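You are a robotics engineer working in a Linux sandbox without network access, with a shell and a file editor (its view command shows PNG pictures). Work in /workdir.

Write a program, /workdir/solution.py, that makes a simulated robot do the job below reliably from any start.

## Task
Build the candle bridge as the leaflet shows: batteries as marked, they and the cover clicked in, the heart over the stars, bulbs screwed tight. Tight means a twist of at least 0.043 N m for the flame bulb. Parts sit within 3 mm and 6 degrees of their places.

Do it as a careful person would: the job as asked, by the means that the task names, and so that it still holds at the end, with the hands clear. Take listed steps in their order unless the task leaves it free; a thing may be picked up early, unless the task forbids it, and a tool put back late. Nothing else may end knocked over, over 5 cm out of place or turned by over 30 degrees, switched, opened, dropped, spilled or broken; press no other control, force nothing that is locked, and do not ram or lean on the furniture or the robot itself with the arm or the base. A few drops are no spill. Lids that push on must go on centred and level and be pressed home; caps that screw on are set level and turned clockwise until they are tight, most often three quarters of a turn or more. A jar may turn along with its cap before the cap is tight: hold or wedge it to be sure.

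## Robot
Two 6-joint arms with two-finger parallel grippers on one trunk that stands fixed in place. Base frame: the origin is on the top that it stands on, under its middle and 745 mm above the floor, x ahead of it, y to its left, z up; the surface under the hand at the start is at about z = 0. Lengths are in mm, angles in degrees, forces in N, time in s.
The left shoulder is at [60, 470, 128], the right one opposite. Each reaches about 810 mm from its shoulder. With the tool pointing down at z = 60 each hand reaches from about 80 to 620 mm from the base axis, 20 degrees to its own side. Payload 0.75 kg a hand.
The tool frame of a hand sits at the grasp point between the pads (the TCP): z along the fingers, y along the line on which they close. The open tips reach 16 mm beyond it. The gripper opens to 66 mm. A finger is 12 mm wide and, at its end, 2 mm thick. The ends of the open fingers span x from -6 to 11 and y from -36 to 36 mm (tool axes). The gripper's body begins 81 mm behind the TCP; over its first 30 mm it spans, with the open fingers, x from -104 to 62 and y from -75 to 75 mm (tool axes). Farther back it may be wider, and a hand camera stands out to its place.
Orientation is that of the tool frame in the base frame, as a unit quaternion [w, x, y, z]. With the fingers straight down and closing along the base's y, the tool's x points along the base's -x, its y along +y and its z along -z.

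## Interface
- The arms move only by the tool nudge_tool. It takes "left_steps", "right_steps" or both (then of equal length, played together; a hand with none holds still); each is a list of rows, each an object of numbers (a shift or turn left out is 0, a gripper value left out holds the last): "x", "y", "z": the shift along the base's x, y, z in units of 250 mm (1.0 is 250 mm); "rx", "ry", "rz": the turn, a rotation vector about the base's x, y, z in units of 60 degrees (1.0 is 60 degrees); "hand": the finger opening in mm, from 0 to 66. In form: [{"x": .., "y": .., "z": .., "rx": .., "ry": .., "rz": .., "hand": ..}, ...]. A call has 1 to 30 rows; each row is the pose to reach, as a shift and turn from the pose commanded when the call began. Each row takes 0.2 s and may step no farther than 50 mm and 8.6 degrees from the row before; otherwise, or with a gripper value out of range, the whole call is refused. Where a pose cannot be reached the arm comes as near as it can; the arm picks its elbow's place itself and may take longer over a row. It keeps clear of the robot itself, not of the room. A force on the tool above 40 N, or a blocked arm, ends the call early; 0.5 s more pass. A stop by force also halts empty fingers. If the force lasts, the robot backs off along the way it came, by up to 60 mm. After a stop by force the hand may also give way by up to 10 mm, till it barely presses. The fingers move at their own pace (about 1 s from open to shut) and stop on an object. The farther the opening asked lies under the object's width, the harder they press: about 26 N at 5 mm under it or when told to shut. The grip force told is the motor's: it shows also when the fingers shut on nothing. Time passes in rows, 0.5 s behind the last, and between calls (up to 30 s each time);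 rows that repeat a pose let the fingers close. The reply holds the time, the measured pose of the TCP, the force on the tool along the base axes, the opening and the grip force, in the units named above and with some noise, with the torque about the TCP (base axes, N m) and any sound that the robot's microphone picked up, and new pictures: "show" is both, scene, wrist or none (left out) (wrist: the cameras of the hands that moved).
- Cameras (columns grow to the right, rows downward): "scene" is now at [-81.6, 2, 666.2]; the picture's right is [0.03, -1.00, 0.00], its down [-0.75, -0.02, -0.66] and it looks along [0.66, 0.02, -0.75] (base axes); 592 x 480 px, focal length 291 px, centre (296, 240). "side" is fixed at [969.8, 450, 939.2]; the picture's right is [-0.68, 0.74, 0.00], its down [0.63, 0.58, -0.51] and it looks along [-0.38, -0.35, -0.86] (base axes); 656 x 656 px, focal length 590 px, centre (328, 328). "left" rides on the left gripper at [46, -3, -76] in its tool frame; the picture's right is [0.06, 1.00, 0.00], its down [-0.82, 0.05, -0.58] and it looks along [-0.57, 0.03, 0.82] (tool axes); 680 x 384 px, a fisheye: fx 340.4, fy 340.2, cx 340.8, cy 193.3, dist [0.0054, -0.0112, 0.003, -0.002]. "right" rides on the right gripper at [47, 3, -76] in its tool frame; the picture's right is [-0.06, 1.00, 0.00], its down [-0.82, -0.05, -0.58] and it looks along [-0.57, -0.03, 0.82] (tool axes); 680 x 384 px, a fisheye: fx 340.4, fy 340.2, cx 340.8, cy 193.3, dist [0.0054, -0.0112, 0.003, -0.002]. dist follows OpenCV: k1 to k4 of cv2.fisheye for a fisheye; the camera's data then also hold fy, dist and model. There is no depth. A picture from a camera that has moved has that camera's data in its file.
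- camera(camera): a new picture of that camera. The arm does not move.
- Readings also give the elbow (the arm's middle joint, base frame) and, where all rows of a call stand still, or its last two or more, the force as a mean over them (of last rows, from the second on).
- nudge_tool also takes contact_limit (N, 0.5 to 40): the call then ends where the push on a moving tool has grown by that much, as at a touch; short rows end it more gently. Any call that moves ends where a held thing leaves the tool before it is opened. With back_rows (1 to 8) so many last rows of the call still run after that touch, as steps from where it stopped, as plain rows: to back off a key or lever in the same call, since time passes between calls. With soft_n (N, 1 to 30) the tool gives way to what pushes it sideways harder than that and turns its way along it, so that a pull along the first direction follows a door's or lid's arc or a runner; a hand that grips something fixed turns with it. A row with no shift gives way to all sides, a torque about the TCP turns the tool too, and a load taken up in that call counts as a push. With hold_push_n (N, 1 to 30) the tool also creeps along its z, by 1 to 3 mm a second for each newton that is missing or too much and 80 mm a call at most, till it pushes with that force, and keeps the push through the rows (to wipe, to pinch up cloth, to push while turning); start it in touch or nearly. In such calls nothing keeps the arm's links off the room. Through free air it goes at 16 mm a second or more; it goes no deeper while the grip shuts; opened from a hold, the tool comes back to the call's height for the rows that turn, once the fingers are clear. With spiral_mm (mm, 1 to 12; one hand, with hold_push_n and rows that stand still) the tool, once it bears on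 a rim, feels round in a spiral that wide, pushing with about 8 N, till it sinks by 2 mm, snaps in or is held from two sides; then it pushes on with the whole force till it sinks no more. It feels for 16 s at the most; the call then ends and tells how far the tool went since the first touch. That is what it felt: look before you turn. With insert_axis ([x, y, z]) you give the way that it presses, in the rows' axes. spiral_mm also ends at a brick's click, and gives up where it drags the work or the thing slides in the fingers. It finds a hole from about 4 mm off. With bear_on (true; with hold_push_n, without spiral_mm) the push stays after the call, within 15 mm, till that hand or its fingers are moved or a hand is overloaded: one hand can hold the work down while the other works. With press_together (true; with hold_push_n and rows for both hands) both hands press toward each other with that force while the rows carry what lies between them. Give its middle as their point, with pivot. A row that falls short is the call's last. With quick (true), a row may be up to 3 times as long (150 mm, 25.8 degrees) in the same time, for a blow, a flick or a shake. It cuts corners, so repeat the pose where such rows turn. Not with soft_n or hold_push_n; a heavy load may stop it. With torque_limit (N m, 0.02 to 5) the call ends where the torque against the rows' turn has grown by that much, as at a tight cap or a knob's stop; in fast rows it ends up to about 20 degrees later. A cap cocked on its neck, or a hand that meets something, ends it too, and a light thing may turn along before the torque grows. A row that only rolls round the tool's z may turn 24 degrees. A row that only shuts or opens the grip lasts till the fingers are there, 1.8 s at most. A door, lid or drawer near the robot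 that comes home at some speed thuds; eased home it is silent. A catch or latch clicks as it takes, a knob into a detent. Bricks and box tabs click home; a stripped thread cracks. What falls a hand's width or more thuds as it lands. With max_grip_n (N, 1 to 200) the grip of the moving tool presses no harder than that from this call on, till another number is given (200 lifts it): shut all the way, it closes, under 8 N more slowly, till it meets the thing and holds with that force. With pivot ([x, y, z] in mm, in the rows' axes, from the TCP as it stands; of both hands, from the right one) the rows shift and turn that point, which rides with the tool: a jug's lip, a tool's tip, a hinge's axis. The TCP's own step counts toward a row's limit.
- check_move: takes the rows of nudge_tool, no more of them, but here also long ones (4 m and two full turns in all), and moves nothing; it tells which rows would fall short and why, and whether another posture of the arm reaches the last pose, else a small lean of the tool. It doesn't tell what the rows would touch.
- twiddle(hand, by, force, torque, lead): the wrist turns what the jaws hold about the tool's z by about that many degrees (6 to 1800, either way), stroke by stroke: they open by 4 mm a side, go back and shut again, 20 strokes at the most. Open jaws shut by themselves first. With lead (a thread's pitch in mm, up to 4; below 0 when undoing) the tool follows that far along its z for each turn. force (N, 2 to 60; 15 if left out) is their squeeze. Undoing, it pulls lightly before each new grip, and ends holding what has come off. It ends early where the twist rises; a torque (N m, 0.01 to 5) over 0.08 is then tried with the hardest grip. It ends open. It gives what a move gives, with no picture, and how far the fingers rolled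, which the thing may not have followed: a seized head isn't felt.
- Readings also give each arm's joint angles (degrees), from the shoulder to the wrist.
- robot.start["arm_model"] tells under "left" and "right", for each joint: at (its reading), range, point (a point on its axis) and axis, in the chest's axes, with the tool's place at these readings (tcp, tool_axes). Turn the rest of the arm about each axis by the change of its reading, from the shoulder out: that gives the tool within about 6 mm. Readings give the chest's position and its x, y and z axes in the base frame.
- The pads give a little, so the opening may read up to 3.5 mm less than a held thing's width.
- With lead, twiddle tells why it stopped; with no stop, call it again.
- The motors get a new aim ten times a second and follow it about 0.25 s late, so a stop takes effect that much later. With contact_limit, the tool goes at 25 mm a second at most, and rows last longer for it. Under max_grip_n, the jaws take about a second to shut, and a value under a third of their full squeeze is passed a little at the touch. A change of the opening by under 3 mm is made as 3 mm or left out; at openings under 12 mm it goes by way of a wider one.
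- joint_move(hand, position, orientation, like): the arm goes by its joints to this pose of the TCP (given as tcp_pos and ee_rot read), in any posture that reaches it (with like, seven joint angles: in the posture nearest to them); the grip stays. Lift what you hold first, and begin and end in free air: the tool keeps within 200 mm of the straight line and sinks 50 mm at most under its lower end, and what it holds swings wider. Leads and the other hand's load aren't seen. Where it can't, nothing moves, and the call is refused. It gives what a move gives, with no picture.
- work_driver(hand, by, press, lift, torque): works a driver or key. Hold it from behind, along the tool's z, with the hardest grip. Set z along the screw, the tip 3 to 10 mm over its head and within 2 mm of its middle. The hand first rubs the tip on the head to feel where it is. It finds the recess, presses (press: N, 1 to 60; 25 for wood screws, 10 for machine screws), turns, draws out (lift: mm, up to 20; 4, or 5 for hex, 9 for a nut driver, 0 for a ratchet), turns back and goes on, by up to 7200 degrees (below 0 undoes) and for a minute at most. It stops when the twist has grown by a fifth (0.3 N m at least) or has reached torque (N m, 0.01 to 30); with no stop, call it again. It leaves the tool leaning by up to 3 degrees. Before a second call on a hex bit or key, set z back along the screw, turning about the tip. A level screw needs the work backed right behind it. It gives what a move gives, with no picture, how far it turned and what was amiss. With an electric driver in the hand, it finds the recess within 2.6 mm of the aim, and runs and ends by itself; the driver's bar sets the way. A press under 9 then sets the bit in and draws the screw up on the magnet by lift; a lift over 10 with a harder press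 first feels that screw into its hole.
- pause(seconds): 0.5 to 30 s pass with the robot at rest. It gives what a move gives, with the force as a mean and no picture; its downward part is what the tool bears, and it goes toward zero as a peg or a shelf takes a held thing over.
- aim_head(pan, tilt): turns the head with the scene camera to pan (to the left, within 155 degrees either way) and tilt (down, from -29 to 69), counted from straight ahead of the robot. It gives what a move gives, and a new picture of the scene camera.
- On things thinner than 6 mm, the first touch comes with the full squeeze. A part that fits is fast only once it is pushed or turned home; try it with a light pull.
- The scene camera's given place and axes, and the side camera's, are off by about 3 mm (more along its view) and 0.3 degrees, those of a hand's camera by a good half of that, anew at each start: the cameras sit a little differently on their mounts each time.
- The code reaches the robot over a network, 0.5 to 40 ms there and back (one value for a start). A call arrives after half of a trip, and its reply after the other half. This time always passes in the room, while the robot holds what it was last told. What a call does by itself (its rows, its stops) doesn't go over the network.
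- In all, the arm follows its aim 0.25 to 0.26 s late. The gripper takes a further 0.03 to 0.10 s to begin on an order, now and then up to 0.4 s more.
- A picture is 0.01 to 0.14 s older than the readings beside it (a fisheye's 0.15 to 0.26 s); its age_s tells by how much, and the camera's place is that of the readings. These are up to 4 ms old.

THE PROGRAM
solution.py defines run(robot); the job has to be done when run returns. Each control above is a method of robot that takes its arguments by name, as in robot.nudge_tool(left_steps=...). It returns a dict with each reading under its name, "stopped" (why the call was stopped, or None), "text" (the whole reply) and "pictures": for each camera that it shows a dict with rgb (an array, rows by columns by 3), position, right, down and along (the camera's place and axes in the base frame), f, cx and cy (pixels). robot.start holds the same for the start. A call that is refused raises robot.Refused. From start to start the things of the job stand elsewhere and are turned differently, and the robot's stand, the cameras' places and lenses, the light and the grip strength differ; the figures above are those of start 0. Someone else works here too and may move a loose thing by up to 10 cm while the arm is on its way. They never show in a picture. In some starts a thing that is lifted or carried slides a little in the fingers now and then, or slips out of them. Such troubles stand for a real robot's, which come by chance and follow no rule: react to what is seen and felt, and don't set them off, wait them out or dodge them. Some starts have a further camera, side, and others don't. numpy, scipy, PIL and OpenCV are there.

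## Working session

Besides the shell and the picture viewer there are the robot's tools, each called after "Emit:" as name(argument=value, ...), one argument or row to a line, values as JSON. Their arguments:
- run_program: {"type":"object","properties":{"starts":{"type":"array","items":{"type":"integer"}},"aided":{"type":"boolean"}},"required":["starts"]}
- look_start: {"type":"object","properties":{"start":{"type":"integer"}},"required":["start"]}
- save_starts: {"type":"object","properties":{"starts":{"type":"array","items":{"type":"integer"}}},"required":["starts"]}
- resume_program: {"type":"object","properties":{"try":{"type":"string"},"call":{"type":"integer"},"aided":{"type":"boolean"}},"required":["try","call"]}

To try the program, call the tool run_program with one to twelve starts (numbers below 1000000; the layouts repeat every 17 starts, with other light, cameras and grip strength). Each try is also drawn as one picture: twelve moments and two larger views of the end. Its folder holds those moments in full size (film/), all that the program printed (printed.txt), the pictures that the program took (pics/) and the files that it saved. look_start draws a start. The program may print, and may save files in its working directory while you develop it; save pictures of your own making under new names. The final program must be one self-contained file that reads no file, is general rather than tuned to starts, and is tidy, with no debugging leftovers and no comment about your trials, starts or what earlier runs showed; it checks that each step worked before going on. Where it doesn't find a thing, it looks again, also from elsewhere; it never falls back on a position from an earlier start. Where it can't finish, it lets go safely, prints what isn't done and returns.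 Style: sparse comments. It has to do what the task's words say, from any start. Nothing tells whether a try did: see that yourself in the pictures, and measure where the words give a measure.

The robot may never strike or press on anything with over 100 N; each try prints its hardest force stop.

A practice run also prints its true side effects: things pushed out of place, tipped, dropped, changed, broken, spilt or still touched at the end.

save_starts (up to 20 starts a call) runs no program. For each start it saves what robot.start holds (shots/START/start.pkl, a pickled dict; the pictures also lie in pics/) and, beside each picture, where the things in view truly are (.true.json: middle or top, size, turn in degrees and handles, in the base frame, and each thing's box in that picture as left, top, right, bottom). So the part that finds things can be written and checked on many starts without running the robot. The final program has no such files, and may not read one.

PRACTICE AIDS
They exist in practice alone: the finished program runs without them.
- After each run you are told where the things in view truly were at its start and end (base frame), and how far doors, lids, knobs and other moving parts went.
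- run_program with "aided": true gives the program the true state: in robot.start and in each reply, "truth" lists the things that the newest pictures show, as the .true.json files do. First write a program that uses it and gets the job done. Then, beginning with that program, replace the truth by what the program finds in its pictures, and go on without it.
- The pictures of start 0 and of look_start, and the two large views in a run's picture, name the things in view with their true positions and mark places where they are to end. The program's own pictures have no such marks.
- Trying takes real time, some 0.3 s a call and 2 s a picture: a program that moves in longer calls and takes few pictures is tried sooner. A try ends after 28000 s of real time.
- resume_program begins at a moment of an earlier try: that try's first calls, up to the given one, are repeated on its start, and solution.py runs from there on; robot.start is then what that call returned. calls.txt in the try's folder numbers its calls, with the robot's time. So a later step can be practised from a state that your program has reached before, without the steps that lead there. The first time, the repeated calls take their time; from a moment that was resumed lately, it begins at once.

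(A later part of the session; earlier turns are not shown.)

```bash
cd /workdir && ls && wc -l src/*
```

```text
__pycache__
dev
old
pics
runs
shots
solution.py
src
start0
tmp
  127 src/10_geom.py
  283 src/20_shapes.py
  209 src/30_view.py
   63 src/35_find.py
  308 src/40_arm.py
  159 src/45_bench.py
  279 src/50_job.py
  632 src/60_steps.py
 2060 total
```

```bash
cd /workdir && cat src/60_steps.py
```

```text
# ---------------------------------------------------------------- the job

ORDER = (4, 0, 3, 1, 2)
PECKS = [(0, 0), (0, 0), (1, 0), (-1, 0), (0, 1), (0, -1), (1, 1), (-1, -1), (1, -1), (-1, 1)]
SLANTS = range(46, 60, 2)
LEAFLET_SHIFT, THREAD, PROUD = 40., 1080., 2.5
SHAPES = {'ring': ring_shape, 'sleeve': sleeve_shape, 'bulb': bulb_shape}
# Places for the left camera, in the plinth's frame.
BEFORE, BESIDE, NEARER = (150, -170, 230), (255, -48, 248), (60, -135, 215)
# For each part that goes on a post: grip height and reach, opening, width, squeeze, the height at which it sits on
# its step, and the depths at which it may be let go.
DRESSING = {'ring': (1.5, TIPS, 48, 36, 15, 0, (62, 50, 35, 22, 12)),
            'sleeve': (40, TIPS, 38, 21.8, 15, RING_FLOOR, (62, 50, 35)),
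            'bulb': (BELLY, at(z=-10), 34, 19.4, 10, POST_TALL - LOOSE_DEPTH, (LOOSE_DEPTH + 1,))}


def by_wall(T, side, tilt):
    """The tool's pose for holding the plinth by a long wall of its bay."""
    return level(T) @ at(0, 33.1 * side, 35) @ downward(180, tilt) @ at(-2.5)


def threading(pose, head, depth):
    """The poses that a hand passes with a part for a post; pose(z) holds the part that high over the post."""
    return [shifted(pose(18), turn(Z * head)[:3, 0] * 12), pose(4), pose(-depth)]


def tilt_of(place):
    """The tilt at which a hand holds a round part upright."""
    return np.degrees(np.arctan2(-place[0, 2], -place[2, 2]))


class Job(Hands):
    def __init__(self, robot):
        super().__init__(robot)
        self.cover = self.arch = self.marks = self.stars_outward = None
        self.cells, self.parts = [], {}
        self.turned, self.twists = dict.fromkeys(ORDER, 0.), {arm.side: [] for arm in self.arms}

    def survey(self):
        for arm in self.arms:
            arm.go(arm.within(up(arm.pose, max(0, 330 - arm.pose[2, 3]))))
            arm.go(self.home(arm), 45.)
            arm.find_fingertips()
        view = self.head_view()
        self.things = []
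        self.plinth, *self.trays, self.leaflet = (
            self.add(kind, shape, self.spot(kind, shape, view)) for kind, shape in (
                ('plinth', plinth_shape()), ('left tray', tray_shape()), ('right tray', tray_shape()),
                ('leaflet', leaflet_shape())))
        left, right = (tray.pose for tray in self.trays)

        def part(kind, shape, tray, x, y, yaw=0):
            return self.add(kind, shape, tray @ flat(x, y, TRAY_Z, yaw) @ RESTS[kind])
        self.cells = [part('battery', cell_shape(), right, x, 74, 90) for x in (-25, 45, 115)]
        self.cover = part('cover', cover_shape(), right, 0, -10, 180)
        self.arch = part('arch', arch_shape(), right, 0, -86.5, 180)
        self.parts = {kind: {i: part(kind, SHAPES[kind](), left, 64 * (n - 2), y) for n, i in enumerate(ORDER)}
                      for kind, y in zip(SHAPES, (-75, 0, 75))}

    # ---- making room

    def strain(self, berth, leaflet):
        """How far the hands would have to tilt for a plinth there, against what each step can bear."""
        rim = carry(leaflet, SHEET_RIM)

        def tilt(arm, x, heights, head=None):
            point = carry(berth, (x, 0, 0))
            for angle in range(0, 60, 2):
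                T = at(*point) @ downward(arm.bearing(point) if head is None else head, angle) @ TIPS
                if all(arm.reaches(up(T, z), 10) and arm.elbow_room(up(T, z), rim) > 8 for z in heights):
                    return angle
            return 60
        tops = ARCH_Z + np.array(STEPS) + POST_TALL
        shares = [tilt(self.right, SEATS[2], (15, 50), 90) / 34, tilt(self.right, 0, (130, 158), 90) / 26]
        shares += [tilt(self.left, POSTS[i], (tops[i] - 15, tops[i] + 50), -78) / most for i, most in ((0, 27), (1, 32))]
        shares += [min(tilt(arm, POSTS[i], [tops[i] + 7]) for arm in self.arms) / 10 for i in (1, 2)]
        return np.linalg.norm(shares, 4)

    def berth(self, leaflet):
        """The least strain, and the pose along the leaflet's foot and between the trays at which the plinth has it."""
        room = Shape().add(tray_shape(), self.trays[0].pose).add(tray_shape(), self.trays[1].pose)
        outline = skin((-168, -38, 1), (168, 38, 12), 12)
        poses = [leaflet @ flat(38 + 13, y - leaflet[1, 3], 0, 90) for y in range(-120, 160, 5)]
        poses = [T for T in poses if room.gap(carry(T, outline)).min() > 10][::2]
        if not poses:
            raise Trouble('no room for the plinth')
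        return min(((self.strain(T, leaflet), T) for T in poses), key=lambda pair: pair[0])

    def make_room(self):
        """Where the leaflet stands in the way of an arm, slides it a little toward the middle."""
        leaflet, origin = self.leaflet, self.leaflet.origin
        side = np.sign(origin[1, 3] - 45)
        if self.berth(origin)[0] < self.berth(origin @ at(y=-side * LEAFLET_SHIFT))[0] + .12:
            return
        arm = self.left if side > 0 else self.right
        for _ in range(3):
            self.park(arm)
            leaflet.put(None, self.spot('leaflet', leaflet.shape))
            rest = LEAFLET_SHIFT + side * (inv(origin) @ leaflet.pose)[1, 3]
            if -5 < rest < 12:
                return
            self.face(arm, leaflet.pose, (90, side * 90, 400), (-173, -side * 6, 0))
            # The sheet is too poor a gauge for the arm to keep what it learns from it.
            calibration = arm.errors, arm.covariance.copy()
            self.sight(arm, leaflet)
            hold = leaflet.pose @ at(SHEET[2, 0], side * 70, SHEET[2, 2]) @ turn(-Y * 30) @ downward(-side * 90)
            hold = hold @ at(z=20) @ TIPS
            self.travel(arm, hold @ at(z=-55))
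            arm.go(hold, 12.)
            arm.settle(hold, 1., 2.)
            arm.fingers(0, max_grip_n=12)
            arm.glide(shifted(hold, leaflet.pose[:3, 1] * -side * rest), 5.)
            arm.fingers(50)
            leaflet.put(None, leaflet.pose @ at(y=-side * rest))
            arm.go(arm.pose @ at(z=-55), 15.)
            arm.errors, arm.covariance = calibration
        raise Trouble('the leaflet did not slide')

    def carry_plinth(self):
        """Brings the plinth to where both hands reach all of it."""
        arm, plinth = self.left, self.plinth
        berth = self.berth(self.leaflet.pose)[1]

        def lifts(tilt):
            return [up(by_wall(T, -1, tilt), z) for T in (plinth.pose, berth) for z in (0, 25)]
        for _ in range(5):
            if arm.held is not plinth:
                self.locate(arm, plinth, yaw_of(plinth.pose) - 180)
                miss = twist_between(berth, plinth.pose)
                if norm(miss[:2]) < 9 and abs(miss[5]) < 3:
                    return
                if not any(all(arm.reaches(T, 40) for T in lifts(tilt)) for tilt in TILTS[:15]):
                    self.draw_plinth(berth @ at(y=-70))
                    continue
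                tilt = self.choose(arm, TILTS, lifts, [plinth], 26, ease=40)
                self.grasp(arm, plinth, lambda T: by_wall(T, -1, tilt), 26, 9.8, 35)
                arm.go(up(arm.pose, 24), 6.)
            self.inspect(arm)
            arm.go(up(berth, 24) @ inv(plinth.place), 12.)
            self.inspect(arm)
            arm.glide(berth @ inv(plinth.place), 6.)
            self.leave_plinth(berth)
        raise Trouble('the plinth is off its berth')

    def draw_plinth(self, goal):
        """Slides the plinth by the near wall of its bay, when it is too far off to be lifted."""
        arm, plinth = self.left, self.plinth
        options = [(tilt, lean) for lean in (0, 8, -8, 16, -16) for tilt in TILTS[:18]]
        tilt, lean = self.choose(arm, options, lambda o: [leaning(by_wall(T, 1, o[0]), o[1]) for T in (plinth.pose, goal)],
                                 [plinth], 26, ease=35)
        self.grasp(arm, plinth, lambda T: by_wall(T, 1, tilt), 26, 9.8, 35, 10, lean)
        arm.glide(up(leaning(by_wall(goal, 1, tilt), lean), 2), 8.)
        self.leave_plinth(plinth.pose)

    def leave_plinth(self, T):
        self.release(self.left, 26, None, flat(*pos(T)[:2], 0, yaw_of(T)))
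        self.plinth.doubt = 6.
        self.left.go(self.left.pose @ at(z=-40), 15.)

    def read_plinth(self):
        """Sees which way each battery is marked, and on which side the stars are."""
        arm, plinth = self.left, self.plinth
        self.face(arm, plinth.pose, (0, -100, 190), (0, 90, 0))
        view, end = arm.look(), lattice((14, 17, 20), range(-6, 7, 2), [8])
        self.need(arm, plinth, view, SURE)
        blues = [contrast(view, BLUE, plinth.pose @ at(x), end * (-1, 1, 1), end) for x in SEATS]
        if min(map(abs, blues)) < .08:
            raise Trouble('the marks are unclear')
        self.marks = [0 if blue > 0 else 180 for blue in blues]
        plinth.shape = plinth_shape(self.marks)
        stars = lattice(np.arange(-2, 3) * 33.3, [-38], (19, 21))
        self.stars_outward = contrast(view, RED, plinth.pose, stars + X * 16.6, stars) > .12
        self.park(arm)

    # ---- batteries, cover and arch

    def posture(self, thing, place, hold, height, skip, opening, room=lambda T: True):
        """The hold with which the right hand can both take a thing and bring it to its place."""
        arm = self.right
        holds = [partial(hold, spin=spin, tilt=way * tilt)
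                 for spin, way in ((0, 1), (180, -1), (180, 1), (0, -1)) for tilt in TILTS]
        holds = [hold for hold in holds
                 if all(arm.reaches(hold(thing.pose) @ at(z=-d), 4) for d in (0, 45)) and room(hold(thing.pose))]
        return self.choose(arm, holds, lambda hold: [up(hold(self.plinth.pose @ place), z) for z in (0, height)],
                           skip, opening)

    def offset(self, arm, thing, view=None):
        """How a part is seen to lie from its place on the plinth, as a twist; None if it does not show there."""
        if view is None:
            view = arm.look()
            self.need(arm, self.plinth, view)
        for rise in (3, 25):
            fit = self.fit(arm, view, thing.shape, up(thing.pose, rise - 3), slack(1.2, rise, 2, .5), [thing], camera=False)
            if fit.good(.5, 12):
                return twist_between(thing.pose, fit.pose)
        return None

    def take_cell(self, cell, place):
        arm, plinth = self.right, self.plinth

        def hold(T, spin, tilt):
            # A shallow grip keeps the fingers off the walls of the bay.
            return T @ downward(spin, tilt) @ at(-2.5, 0, -11.5 - .1 * abs(tilt))
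        try:
            self.locate(arm, cell, yaw_of(cell.pose))
            cell.put(None, level(cell.pose) @ turn(Y * (angle_between(cell.pose[:3, 0], Z) - 90)))
            end = lattice((15, 17, 19), (-4, 0, 4), [12.5])
            if contrast(arm.view, LIGHT, cell.pose, end, end * (-1, 1, 1) - 13.5 * X) < 0:
                cell.put(None, cell.pose @ flat(-13.5, 0, 0, 180))
                raise Trouble('the battery lies the other way round')
            miss = twist_between(plinth.pose @ place, cell.pose)
            if norm(miss[:2]) < 3.5 and norm(miss[3:]) < 9:
                cell.put(plinth, place)
                return
            grip = self.posture(cell, place, hold, 34, [plinth, *self.cells], 26,
                                lambda T: not cell.askew or self.clearance(arm, [T], [cell], 42)[0] > 1)
        except OutOfReach:
            self.relay(arm, cell, partial(hold, spin=0, tilt=0))
            raise
        self.grasp(arm, cell, grip, 42, 26, 35)
        arm.go(up(arm.pose, 35), 15.)

    def fit_cell(self, cell, seat):
        arm, plinth = self.right, self.plinth
        place = flat(SEATS[seat], 0, SEAT_Z, self.marks[seat])

        def goal():
            return plinth.pose @ place @ inv(cell.place)
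        if cell.host is None:
            self.take_cell(cell, place)
        if cell.host is arm:
            self.travel(arm, arm.within(up(goal(), 35) @ at(z=-24)), 17.)
            self.need(arm, plinth, self.inspect(arm))
            arm.go(up(goal(), 36), 15.)
            self.need(arm, plinth, self.inspect(arm))
            arm.settle(up(goal(), 30))
            arm.glide(up(goal(), 6), 6.)
            self.press(arm, goal(), low=goal()[2, 3] + 5)
            if not arm.snapped and cell.pose[2, 3] > SEAT_Z + 6.5:
                raise Trouble('the battery did not enter its clips')
            self.release(arm, 29, plinth, place)
            arm.go(arm.pose @ at(z=-45), 10.)
        for x in (0, 14, -14):
            if not arm.snapped:
                self.tamp(arm, carry(cell.pose, (x, 0, 12)), yaw_of(plinth.pose), 12, PUSHES, [plinth, *self.cells])
        miss = self.offset(arm, cell)
        if not arm.snapped and (miss is None or miss[2] > 1):
            self.lose(cell)
            raise Trouble('the battery did not click in')

    def observe(self, stand):
        self.face(self.left, self.plinth.pose, stand, (20, 0, PLINTH_TOP))

    def watch(self, give):
        """Measures with the left camera how the right hand's load lies to the plinth; returns the doubt that is left."""
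        eye, thing, plinth = self.left, self.right.held, self.plinth
        view = eye.look()
        host = self.fit(eye, view, self.whole(plinth), plinth.pose, slack(2., .2, .05, .5), self.parts_of(plinth))
        if not host.good(.45, 40):
            raise Trouble('the plinth is not where it was')
        view.pose = plinth.pose @ inv(host.pose) @ host.camera
        sight = pos(thing.pose) - pos(view.pose)
        blur = np.c_[lever(pos(thing.pose) - pos(plinth.pose)) @ host.spread(), np.r_[.008 * sight, 0, 0, 0]]
        fit = self.fit(eye, view, thing.shape, thing.pose, np.c_[give, blur], [thing], camera=False)
        if not fit.good(SURE, 30):
            give = np.diag([6., 6., 6., 4., 4., 4.])
            fit = self.fit(eye, view, thing.shape, thing.pose, np.c_[give, blur], [thing], camera=False)
        if not fit.good(.45, 30):
            raise Trouble(f'the {thing.kind} sits badly in the fingers')
        self.reseat(self.right, twisted(thing.pose, give @ fit.z[:6]))
        left = give @ np.linalg.inv(fit.information + np.eye(len(fit.z)))[:6, :6] @ give.T
        return np.linalg.cholesky(left + np.diag([.4, .4, .4, .15, .15, .15]) ** 2)

    def bring(self, place, height, stand, margin):
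        """Posts the left camera at a stand, then carries the right hand's load over its place."""
        self.observe(stand)
        self.plinth.doubt = 6.
        self.need(self.left, self.plinth)
        self.travel(self.right, up(self.plinth.pose @ place, height) @ inv(self.right.held.place), margin)

    def align(self, place, height, stands):
        """Hovers with the right hand's load over its place on the plinth, guided by the left camera."""
        arm, thing = self.right, self.right.held

        def goal():
            return self.plinth.pose @ place @ inv(thing.place)
        give = np.diag([2.5, 2.5, 2.5, 1.5, 1.5, 1.5])
        for stand in stands:
            self.observe(stand)
< truncated lines 290-315 >
... self.arch.pose[1, 3] + 200 - cover.pose[1, 3])
            self.travel(arm, self.tucked(arm, shifted(arm.pose, (0, aside, max(0, 125 - arm.pose[2, 3])))))
        if cover.host is arm:
            self.bring(place, 22, BEFORE, 12.)
            goal = self.align(place, 12, [BEFORE, BESIDE])
            arm.glide(up(goal, 3), 4.)
            self.press(arm, goal, (2, *PUSHES))
            if not arm.snapped:
                raise Trouble('the cover did not click in')
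            self.release(arm, 30, plinth, place)
            arm.go(arm.pose @ at(z=-45), 10.)
            self.offset(self.left, cover)

    def face_heart(self):
        """Finds the arch, and turns its frame so that it carries the heart to the side of the stars."""
        arm, arch = self.right, self.arch
        self.locate(arm, arch, yaw_of(arch.pose))
        if arch.pose[1, 1] > 0:
            arch.put(None, arch.pose @ turn(Z * 180))
        self.face(arm, arch.pose, (40, -140, 210), (0, 0, 85))
        view, heart = arm.look(), lattice((-4, 0, 4), [-12], (84, 88))
        self.need(arm, arch, view, SURE)
        if (contrast(view, RED, arch.pose, heart, np.r_[heart + X * 22, heart - X * 22]) > .4) != self.stars_outward:
            arch.put(None, arch.pose @ turn(Z * 180))

    def fit_arch(self):
        arm, plinth, arch = self.right, self.plinth, self.arch
        place = at(z=ARCH_Z)

        def by_middle(T, spin, tilt):
            return T @ at(z=87) @ downward(spin, tilt) @ TIPS
        if arch.host is None:
            self.locate(arm, arch, yaw_of(arch.pose))
            self.grasp(arm, arch, self.posture(arch, place, by_middle, 30, [arch], 24), 44, 24, 45)
            arm.go(up(arm.pose, 32), 10.)
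        if arch.host is arm:
            self.bring(place, 30, BESIDE, 22.)
            for aside, spin in PECKS:
                goal = self.align(place @ flat(0, .9 * aside, 0, .4 * spin), TENON + 6, [BESIDE])
                arm.glide(up(goal, TENON - 10), 3.)
                if arch.pose[2, 3] < ARCH_Z + TENON - 6.5:
                    break
                arm.go(up(goal, TENON + 6), 6.)
            else:
                raise Trouble('the tenons did not enter')
            arm.glide(goal, 3.)
            self.watch(np.diag([1., 1., 1., .5, .5, .5]))
            for force in PUSHES[:5]:
                arm.bear(up(goal, arm.pose[2, 3] - goal[2, 3]), force)
                if arch.pose[2, 3] < ARCH_Z + 2.5:
                    break
            if arch.pose[2, 3] > ARCH_Z + 8:
                raise Trouble('the tenons are stuck')
            self.release(arm, 44, plinth, place)
            arm.go(arm.within(arm.pose @ at(z=-100)), 15.)
        self.park(arm)
        miss = self.review(arch)
        if miss is None:
            raise Trouble('the arch is not on the plinth')
        if miss[2] > PROUD:
            self.tamp(arm, carry(arch.pose, (0, 0, STEPS[2])), yaw_of(plinth.pose), 17, PUSHES[:5], [arch])
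            raise Trouble('the arch stood proud')

    # ---- rings, sleeves and bulbs

    def review(self, thing):
        """Looks at a part on the bridge, from more places unless it is plainly home; returns its least offset."""
        misses = []
        for stand in (BEFORE, NEARER, BESIDE):
            self.face(self.left, self.plinth.pose, stand, pos(inv(self.plinth.pose) @ thing.pose))
            miss = self.offset(self.left, thing)
            misses += [] if miss is None else [miss]
            if misses and misses[-1][2] < PROUD:
                break
        return min(misses, key=lambda miss: miss[2], default=None)

    def post(self, i):
        """The top of a post."""
        return self.arch.pose @ at(POSTS[i], 0, STEPS[i] + POST_TALL)

    def find_post(self, arm, i, view):
        self.need(arm, self.plinth, view)
        fit = self.fit(arm, view, post_shape(), self.post(i) @ at(z=-POST_TALL), slack(1., .3, .2, 0), [self.arch],
                       camera=False)
        return fit.pose @ at(z=POST_TALL) if fit.good(.5, 10) else self.post(i)

    def peer(self, arm, i, poses, head):
        """The pose, shifted as little as may be from one of these, from which a post's top shows past the load."""
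        socket = carry(self.post(i), skin((-10, -10, -14), (10, 10, 2), 5))
        shifts = carry(turn(Z * head), lattice(range(-56, 33, 8), range(-32, 33, 8), [0]))
        options = [(arm.view.clear(carry(inv(shifted(T, shift) @ arm.mount), socket)).mean() - norm(shift) / 200,
                    shifted(T, shift)) for T in poses for shift in shifts if arm.reaches(shifted(T, shift), 2)]
        options.sort(key=lambda option: -option[0])
        return self.choose(arm, [T for _, T in options[:40]], lambda T: [T], ease=14, load=True)

    def stack(self, i):
        return [self.parts[kind][i] for kind in DRESSING]

    def headings(self, i):
        """The left hand's headings at a post, the easiest first."""
        bearing = self.left.bearing(pos(self.post(i)))
        return sorted(range(-110, -5, 8), key=lambda head: abs(head - (bearing - 90) / 2))

    def take_part(self, part, i):
        arm = self.left
        grip, reach, opening, width, squeeze, _, depths = DRESSING[part.kind]

        def hold(T, head, tilt):
            return T @ at(z=grip) @ downward(head, tilt) @ (reach if tilt in TILTS else at(z=-10))

        def onto_post(option):
            return threading(lambda z: hold(at(*pos(self.post(i)) + Z * z), *option), option[0], depths[-1])

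        def easiest(tilts):
            options = [(head, tilt) for tilt in tilts for head in self.headings(i)]
            return self.choose(arm, options, onto_post, self.stack(i), width + 6)[1]
        try:
            self.locate(arm, part, 0)
            # A part that lies on its side is taken aslant, and goes on its post with the hand aslant the other way.
            fallen = lean_of(part.pose) > 45
            tilt = easiest(SLANTS if fallen else TILTS)
            head = self.choose(arm, [0] if fallen else sorted(range(-135, 136, 15), key=abs),
                               lambda h: [hold(part.pose, h, tilt) @ at(z=-d) for d in (0, 35)], [part], opening)
        except OutOfReach:
            if part.askew and (part.kind == 'ring' or lean_of(part.pose) > 45):
                self.relay(arm, part, partial(hold, head=0, tilt=easiest(TILTS if part.kind == 'ring' else SLANTS)))
            raise
        self.grasp(arm, part, lambda T: hold(T, head, tilt), opening, width, 35, squeeze)
        arm.go(up(arm.pose, 30), 15.)

    def thread_part(self, part, i):
        """Lowers the held part over its post as far as the hand can go."""
        arm = self.left
        *_, width, _, _, depths = DRESSING[part.kind]

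        def over(top, head, height):
            T = upright(downward(head, tilt_of(part.place)) @ part.place)
            return at(*(pos(top) + Z * height - pos(T))) @ T @ inv(part.place)
        self.inspect(arm)
        head = self.choose(arm, self.headings(i), lambda h: threading(partial(over, self.post(i), h), h, depths[-1]),
                           self.stack(i), width + 6)
        self.travel(arm, self.peer(arm, i, [over(self.post(i), head, z) for z in (50, 60)], head))
        self.sight(arm, self.plinth, self.inspect(arm))
        for peck in PECKS:
            self.travel(arm, self.peer(arm, i, [over(self.post(i), head, z) for z in (12, 20)], head))
            top = shifted(self.find_post(arm, i, self.inspect(arm)), np.r_[peck, 0])
            arm.go(over(top, head, 6), 8.)
            arm.settle(over(top, head, 5), .3)
            arm.glide(over(top, head, -7), 2.5)
            if part.pose[2, 3] < top[2, 3] - 3.5:
                break
            arm.go(over(top, head, 8), 6.)
        else:
            raise Trouble(f'the {part.kind} did not go on')
        depth = self.choose(arm, depths, lambda d: [over(top, head, -d)], self.stack(i), width + 6)
        arm.glide(over(top, head, -depth), 6.)
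        if part.pose[2, 3] > top[2, 3] - min(depth - 3.5, 12):
            raise Trouble(f'the {part.kind} caught on its post')

    def dress(self, kind, i):
        arm, part = self.left, self.parts[kind][i]
        *_, width, _, height, _ = DRESSING[kind]
        seat = at(POSTS[i], 0, STEPS[i] + height)
        self.park(self.right)
        if part.lost and norm(pos(inv(self.post(i)) @ part.pose)[:2]) < 8:
            part.put(self.arch, seat)
        if part.host is None:
            self.take_part(part, i)
        if part.host is arm:
            self.thread_part(part, i)
            self.release(arm, width + 7, self.arch, seat)
            self.withdraw(arm)
        if kind == 'sleeve':
            # Up here it stands against the white leaflet.
            part.shape = sleeve_shape(ANY, ANY)
        miss = self.review(part)
        if miss is None:
            part.shape = SHAPES[kind]()
            self.lose(part)
            self.search(arm, part)
            raise Trouble(f'the {kind} fell off')
        if miss[2] > PROUD and kind != 'bulb':
            rim = carry(part.pose, Z * (RING_FLOOR if kind == 'ring' else 65))
            self.tamp(arm, rim + miss[:3], self.headings(i)[0], 16, PUSHES[:2], [self.arch, *self.stack(i)])
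            raise Trouble(f'the {kind} stood proud')

    def stroke_for(self, arm, i, tilt):
        """The longest run of headings through which the hand can roll round a bulb at that tilt."""
        belly, toward = carry(self.parts['bulb'][i].pose, Z * BELLY), arm.bearing(pos(self.post(i)))
        own = [*self.stack(i), self.other(arm)]
        best, run = [], []
        for off in range(160, -161, -10):
            T = at(*belly) @ downward(toward + off, tilt, toward) @ at(z=-10)
            free = (tilt * abs(np.sin(off * RAD)) < 6.5 and arm.reaches(T, 7)
                    and self.clearance(arm, [T], own, 28)[0] > 4)
            run = run + [toward + off] if free else []
            best = max(best, run, key=len)
        return best

    def screw(self, i):
        bulb = self.parts['bulb'][i]
        for tilt, arm in ((tilt, arm) for tilt in range(0, 20, 2) for arm in self.arms):
            heads = self.stroke_for(arm, i, tilt)
            if len(heads) > 4:
                break
        else:
            raise Trouble('no arm reaches the bulb')
        self.park(self.other(arm))
        toward = arm.bearing(pos(self.post(i)))

        def hold(T, head=heads[0]):
            return at(*carry(T, Z * BELLY)) @ downward(head, tilt, toward) @ at(z=-10)

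        def seen():
            for _ in range(2):
                view = arm.look()
                self.sight(arm, self.plinth, view)
                fit = Fit(view, bulb.shape, bulb.pose, slack(1.5, 1.5, 1.5, 0), camera=False)
                if fit.good(.45, 15):
                    return fit.pose
            raise Trouble('the bulb is not in its socket')
        middle = heads[len(heads) // 2]
        self.overlook(arm, carry(bulb.pose, Z * 50), toward, 25)
        T = seen()
        arm.fingers(30)
        self.travel(arm, self.tucked(arm, up(hold(T, middle), 42)))
        arm.go(hold(T, middle), 10.)
        arm.roll(middle - heads[0])
        squeeze, proof = 10, 0
        while self.turned[i] < 2 * THREAD + 300:
            arm.settle(hold(seen()), .35, 1.)
            arm.fingers(0, max_grip_n=squeeze)
            if not 15 < arm.opening < 21:
                raise Trouble('missed the bulb')
            arm.bear(arm.pose, 2)
            rolled, tight = self.stroke(arm, heads[0] - heads[-1], THREAD - 180 - self.turned[i])
            self.turned[i] += rolled
            bulb.place[2, 3] = STEPS[i] + POST_TALL - np.interp(self.turned[i], (0, THREAD), (LOOSE_DEPTH, TIGHT_DEPTH))
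            arm.rest()
            arm.fingers(28)
            # A stop counts once it has held through fresh grips; an early one has to hold through more.
            proof = proof + 1 + (self.turned[i] > THREAD - 60) if tight else 0
            if proof >= 4:
                arm.roll(heads[0] - middle - rolled)
                self.withdraw(arm)
                return
            arm.roll(-rolled)
            squeeze += 2 * (self.turned[i] > THREAD + 270 and not tight)
        raise Trouble('the bulb does not come tight')

    def stroke(self, arm, length, free):
        """Rolls the held bulb on, in long strides while it is sure to be free; tells how far, and if it came tight."""
        rolled, earlier = 0, self.twists[arm.side]
        while rolled + 20 <= length:
            stride = min(60 if rolled < free else 20, length - rolled)
            arm.roll(stride)
            rolled += stride
            usual, twists = np.median(earlier + [.04] * 3), [arm.twist]
            while twists[0] > usual + .04 and len(twists) < 6:
                arm.roll(2.)
                rolled += 2
                twists.append(arm.twist)
            if len(twists) > 1 and np.mean(twists[1:]) > usual + .05:
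                return rolled, True
            if free > -180:
                earlier.append(twists[0])
        return rolled, False

    def look_over(self):
        """The bulbs hold all else on the posts."""
        self.park(self.right)
        for i, bulb in self.parts['bulb'].items():
            if self.review(bulb) is None:
                raise Trouble(f'bulb {i + 1} has left its socket')

    # ---- the whole

    def steps(self):
        yield 'survey', self.survey
        yield 'making room', self.make_room
        yield 'plinth', self.carry_plinth
        yield 'markings', self.read_plinth
        for seat, cell in enumerate(self.cells):
            yield f'battery {seat + 1}', partial(self.fit_cell, cell, seat)
        yield 'cover', self.fit_cover
        yield 'heart', self.face_heart
        yield 'arch', self.fit_arch
        for kind in DRESSING:
            for i in ORDER:
                yield f'{kind} {i + 1}', partial(self.dress, kind, i)
                if kind == 'bulb':
                    yield f'tightening bulb {i + 1}', partial(self.screw, i)
        yield 'last look', self.look_over

    def attempt(self, name, step, tries=8):
        for again in range(tries):
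            try:
                if again:
                    self.recover()
                if again in (3, 6) and self.plinth and self.plinth.host is None:
                    self.search(self.left, self.plinth)
                step()
                return True
            except (Trouble, self.robot.Refused, ValueError, cv2.error) as trouble:
                print(f'{name}: {trouble}')
        return False

    def finish(self):
        for arm in self.arms:
            if not self.attempt('clearing the hands', partial(self.set_back, arm), 3) and arm.held:
                print(f'the {arm.side} hand still holds the {arm.held.kind}')


def run(robot):
    job = Job(robot)
    failed = next((name for name, step in job.steps() if not job.attempt(name, step)), None)
    job.finish()
    print(f'not done: {failed} and all steps after it' if failed else 'the candle bridge is built')
```

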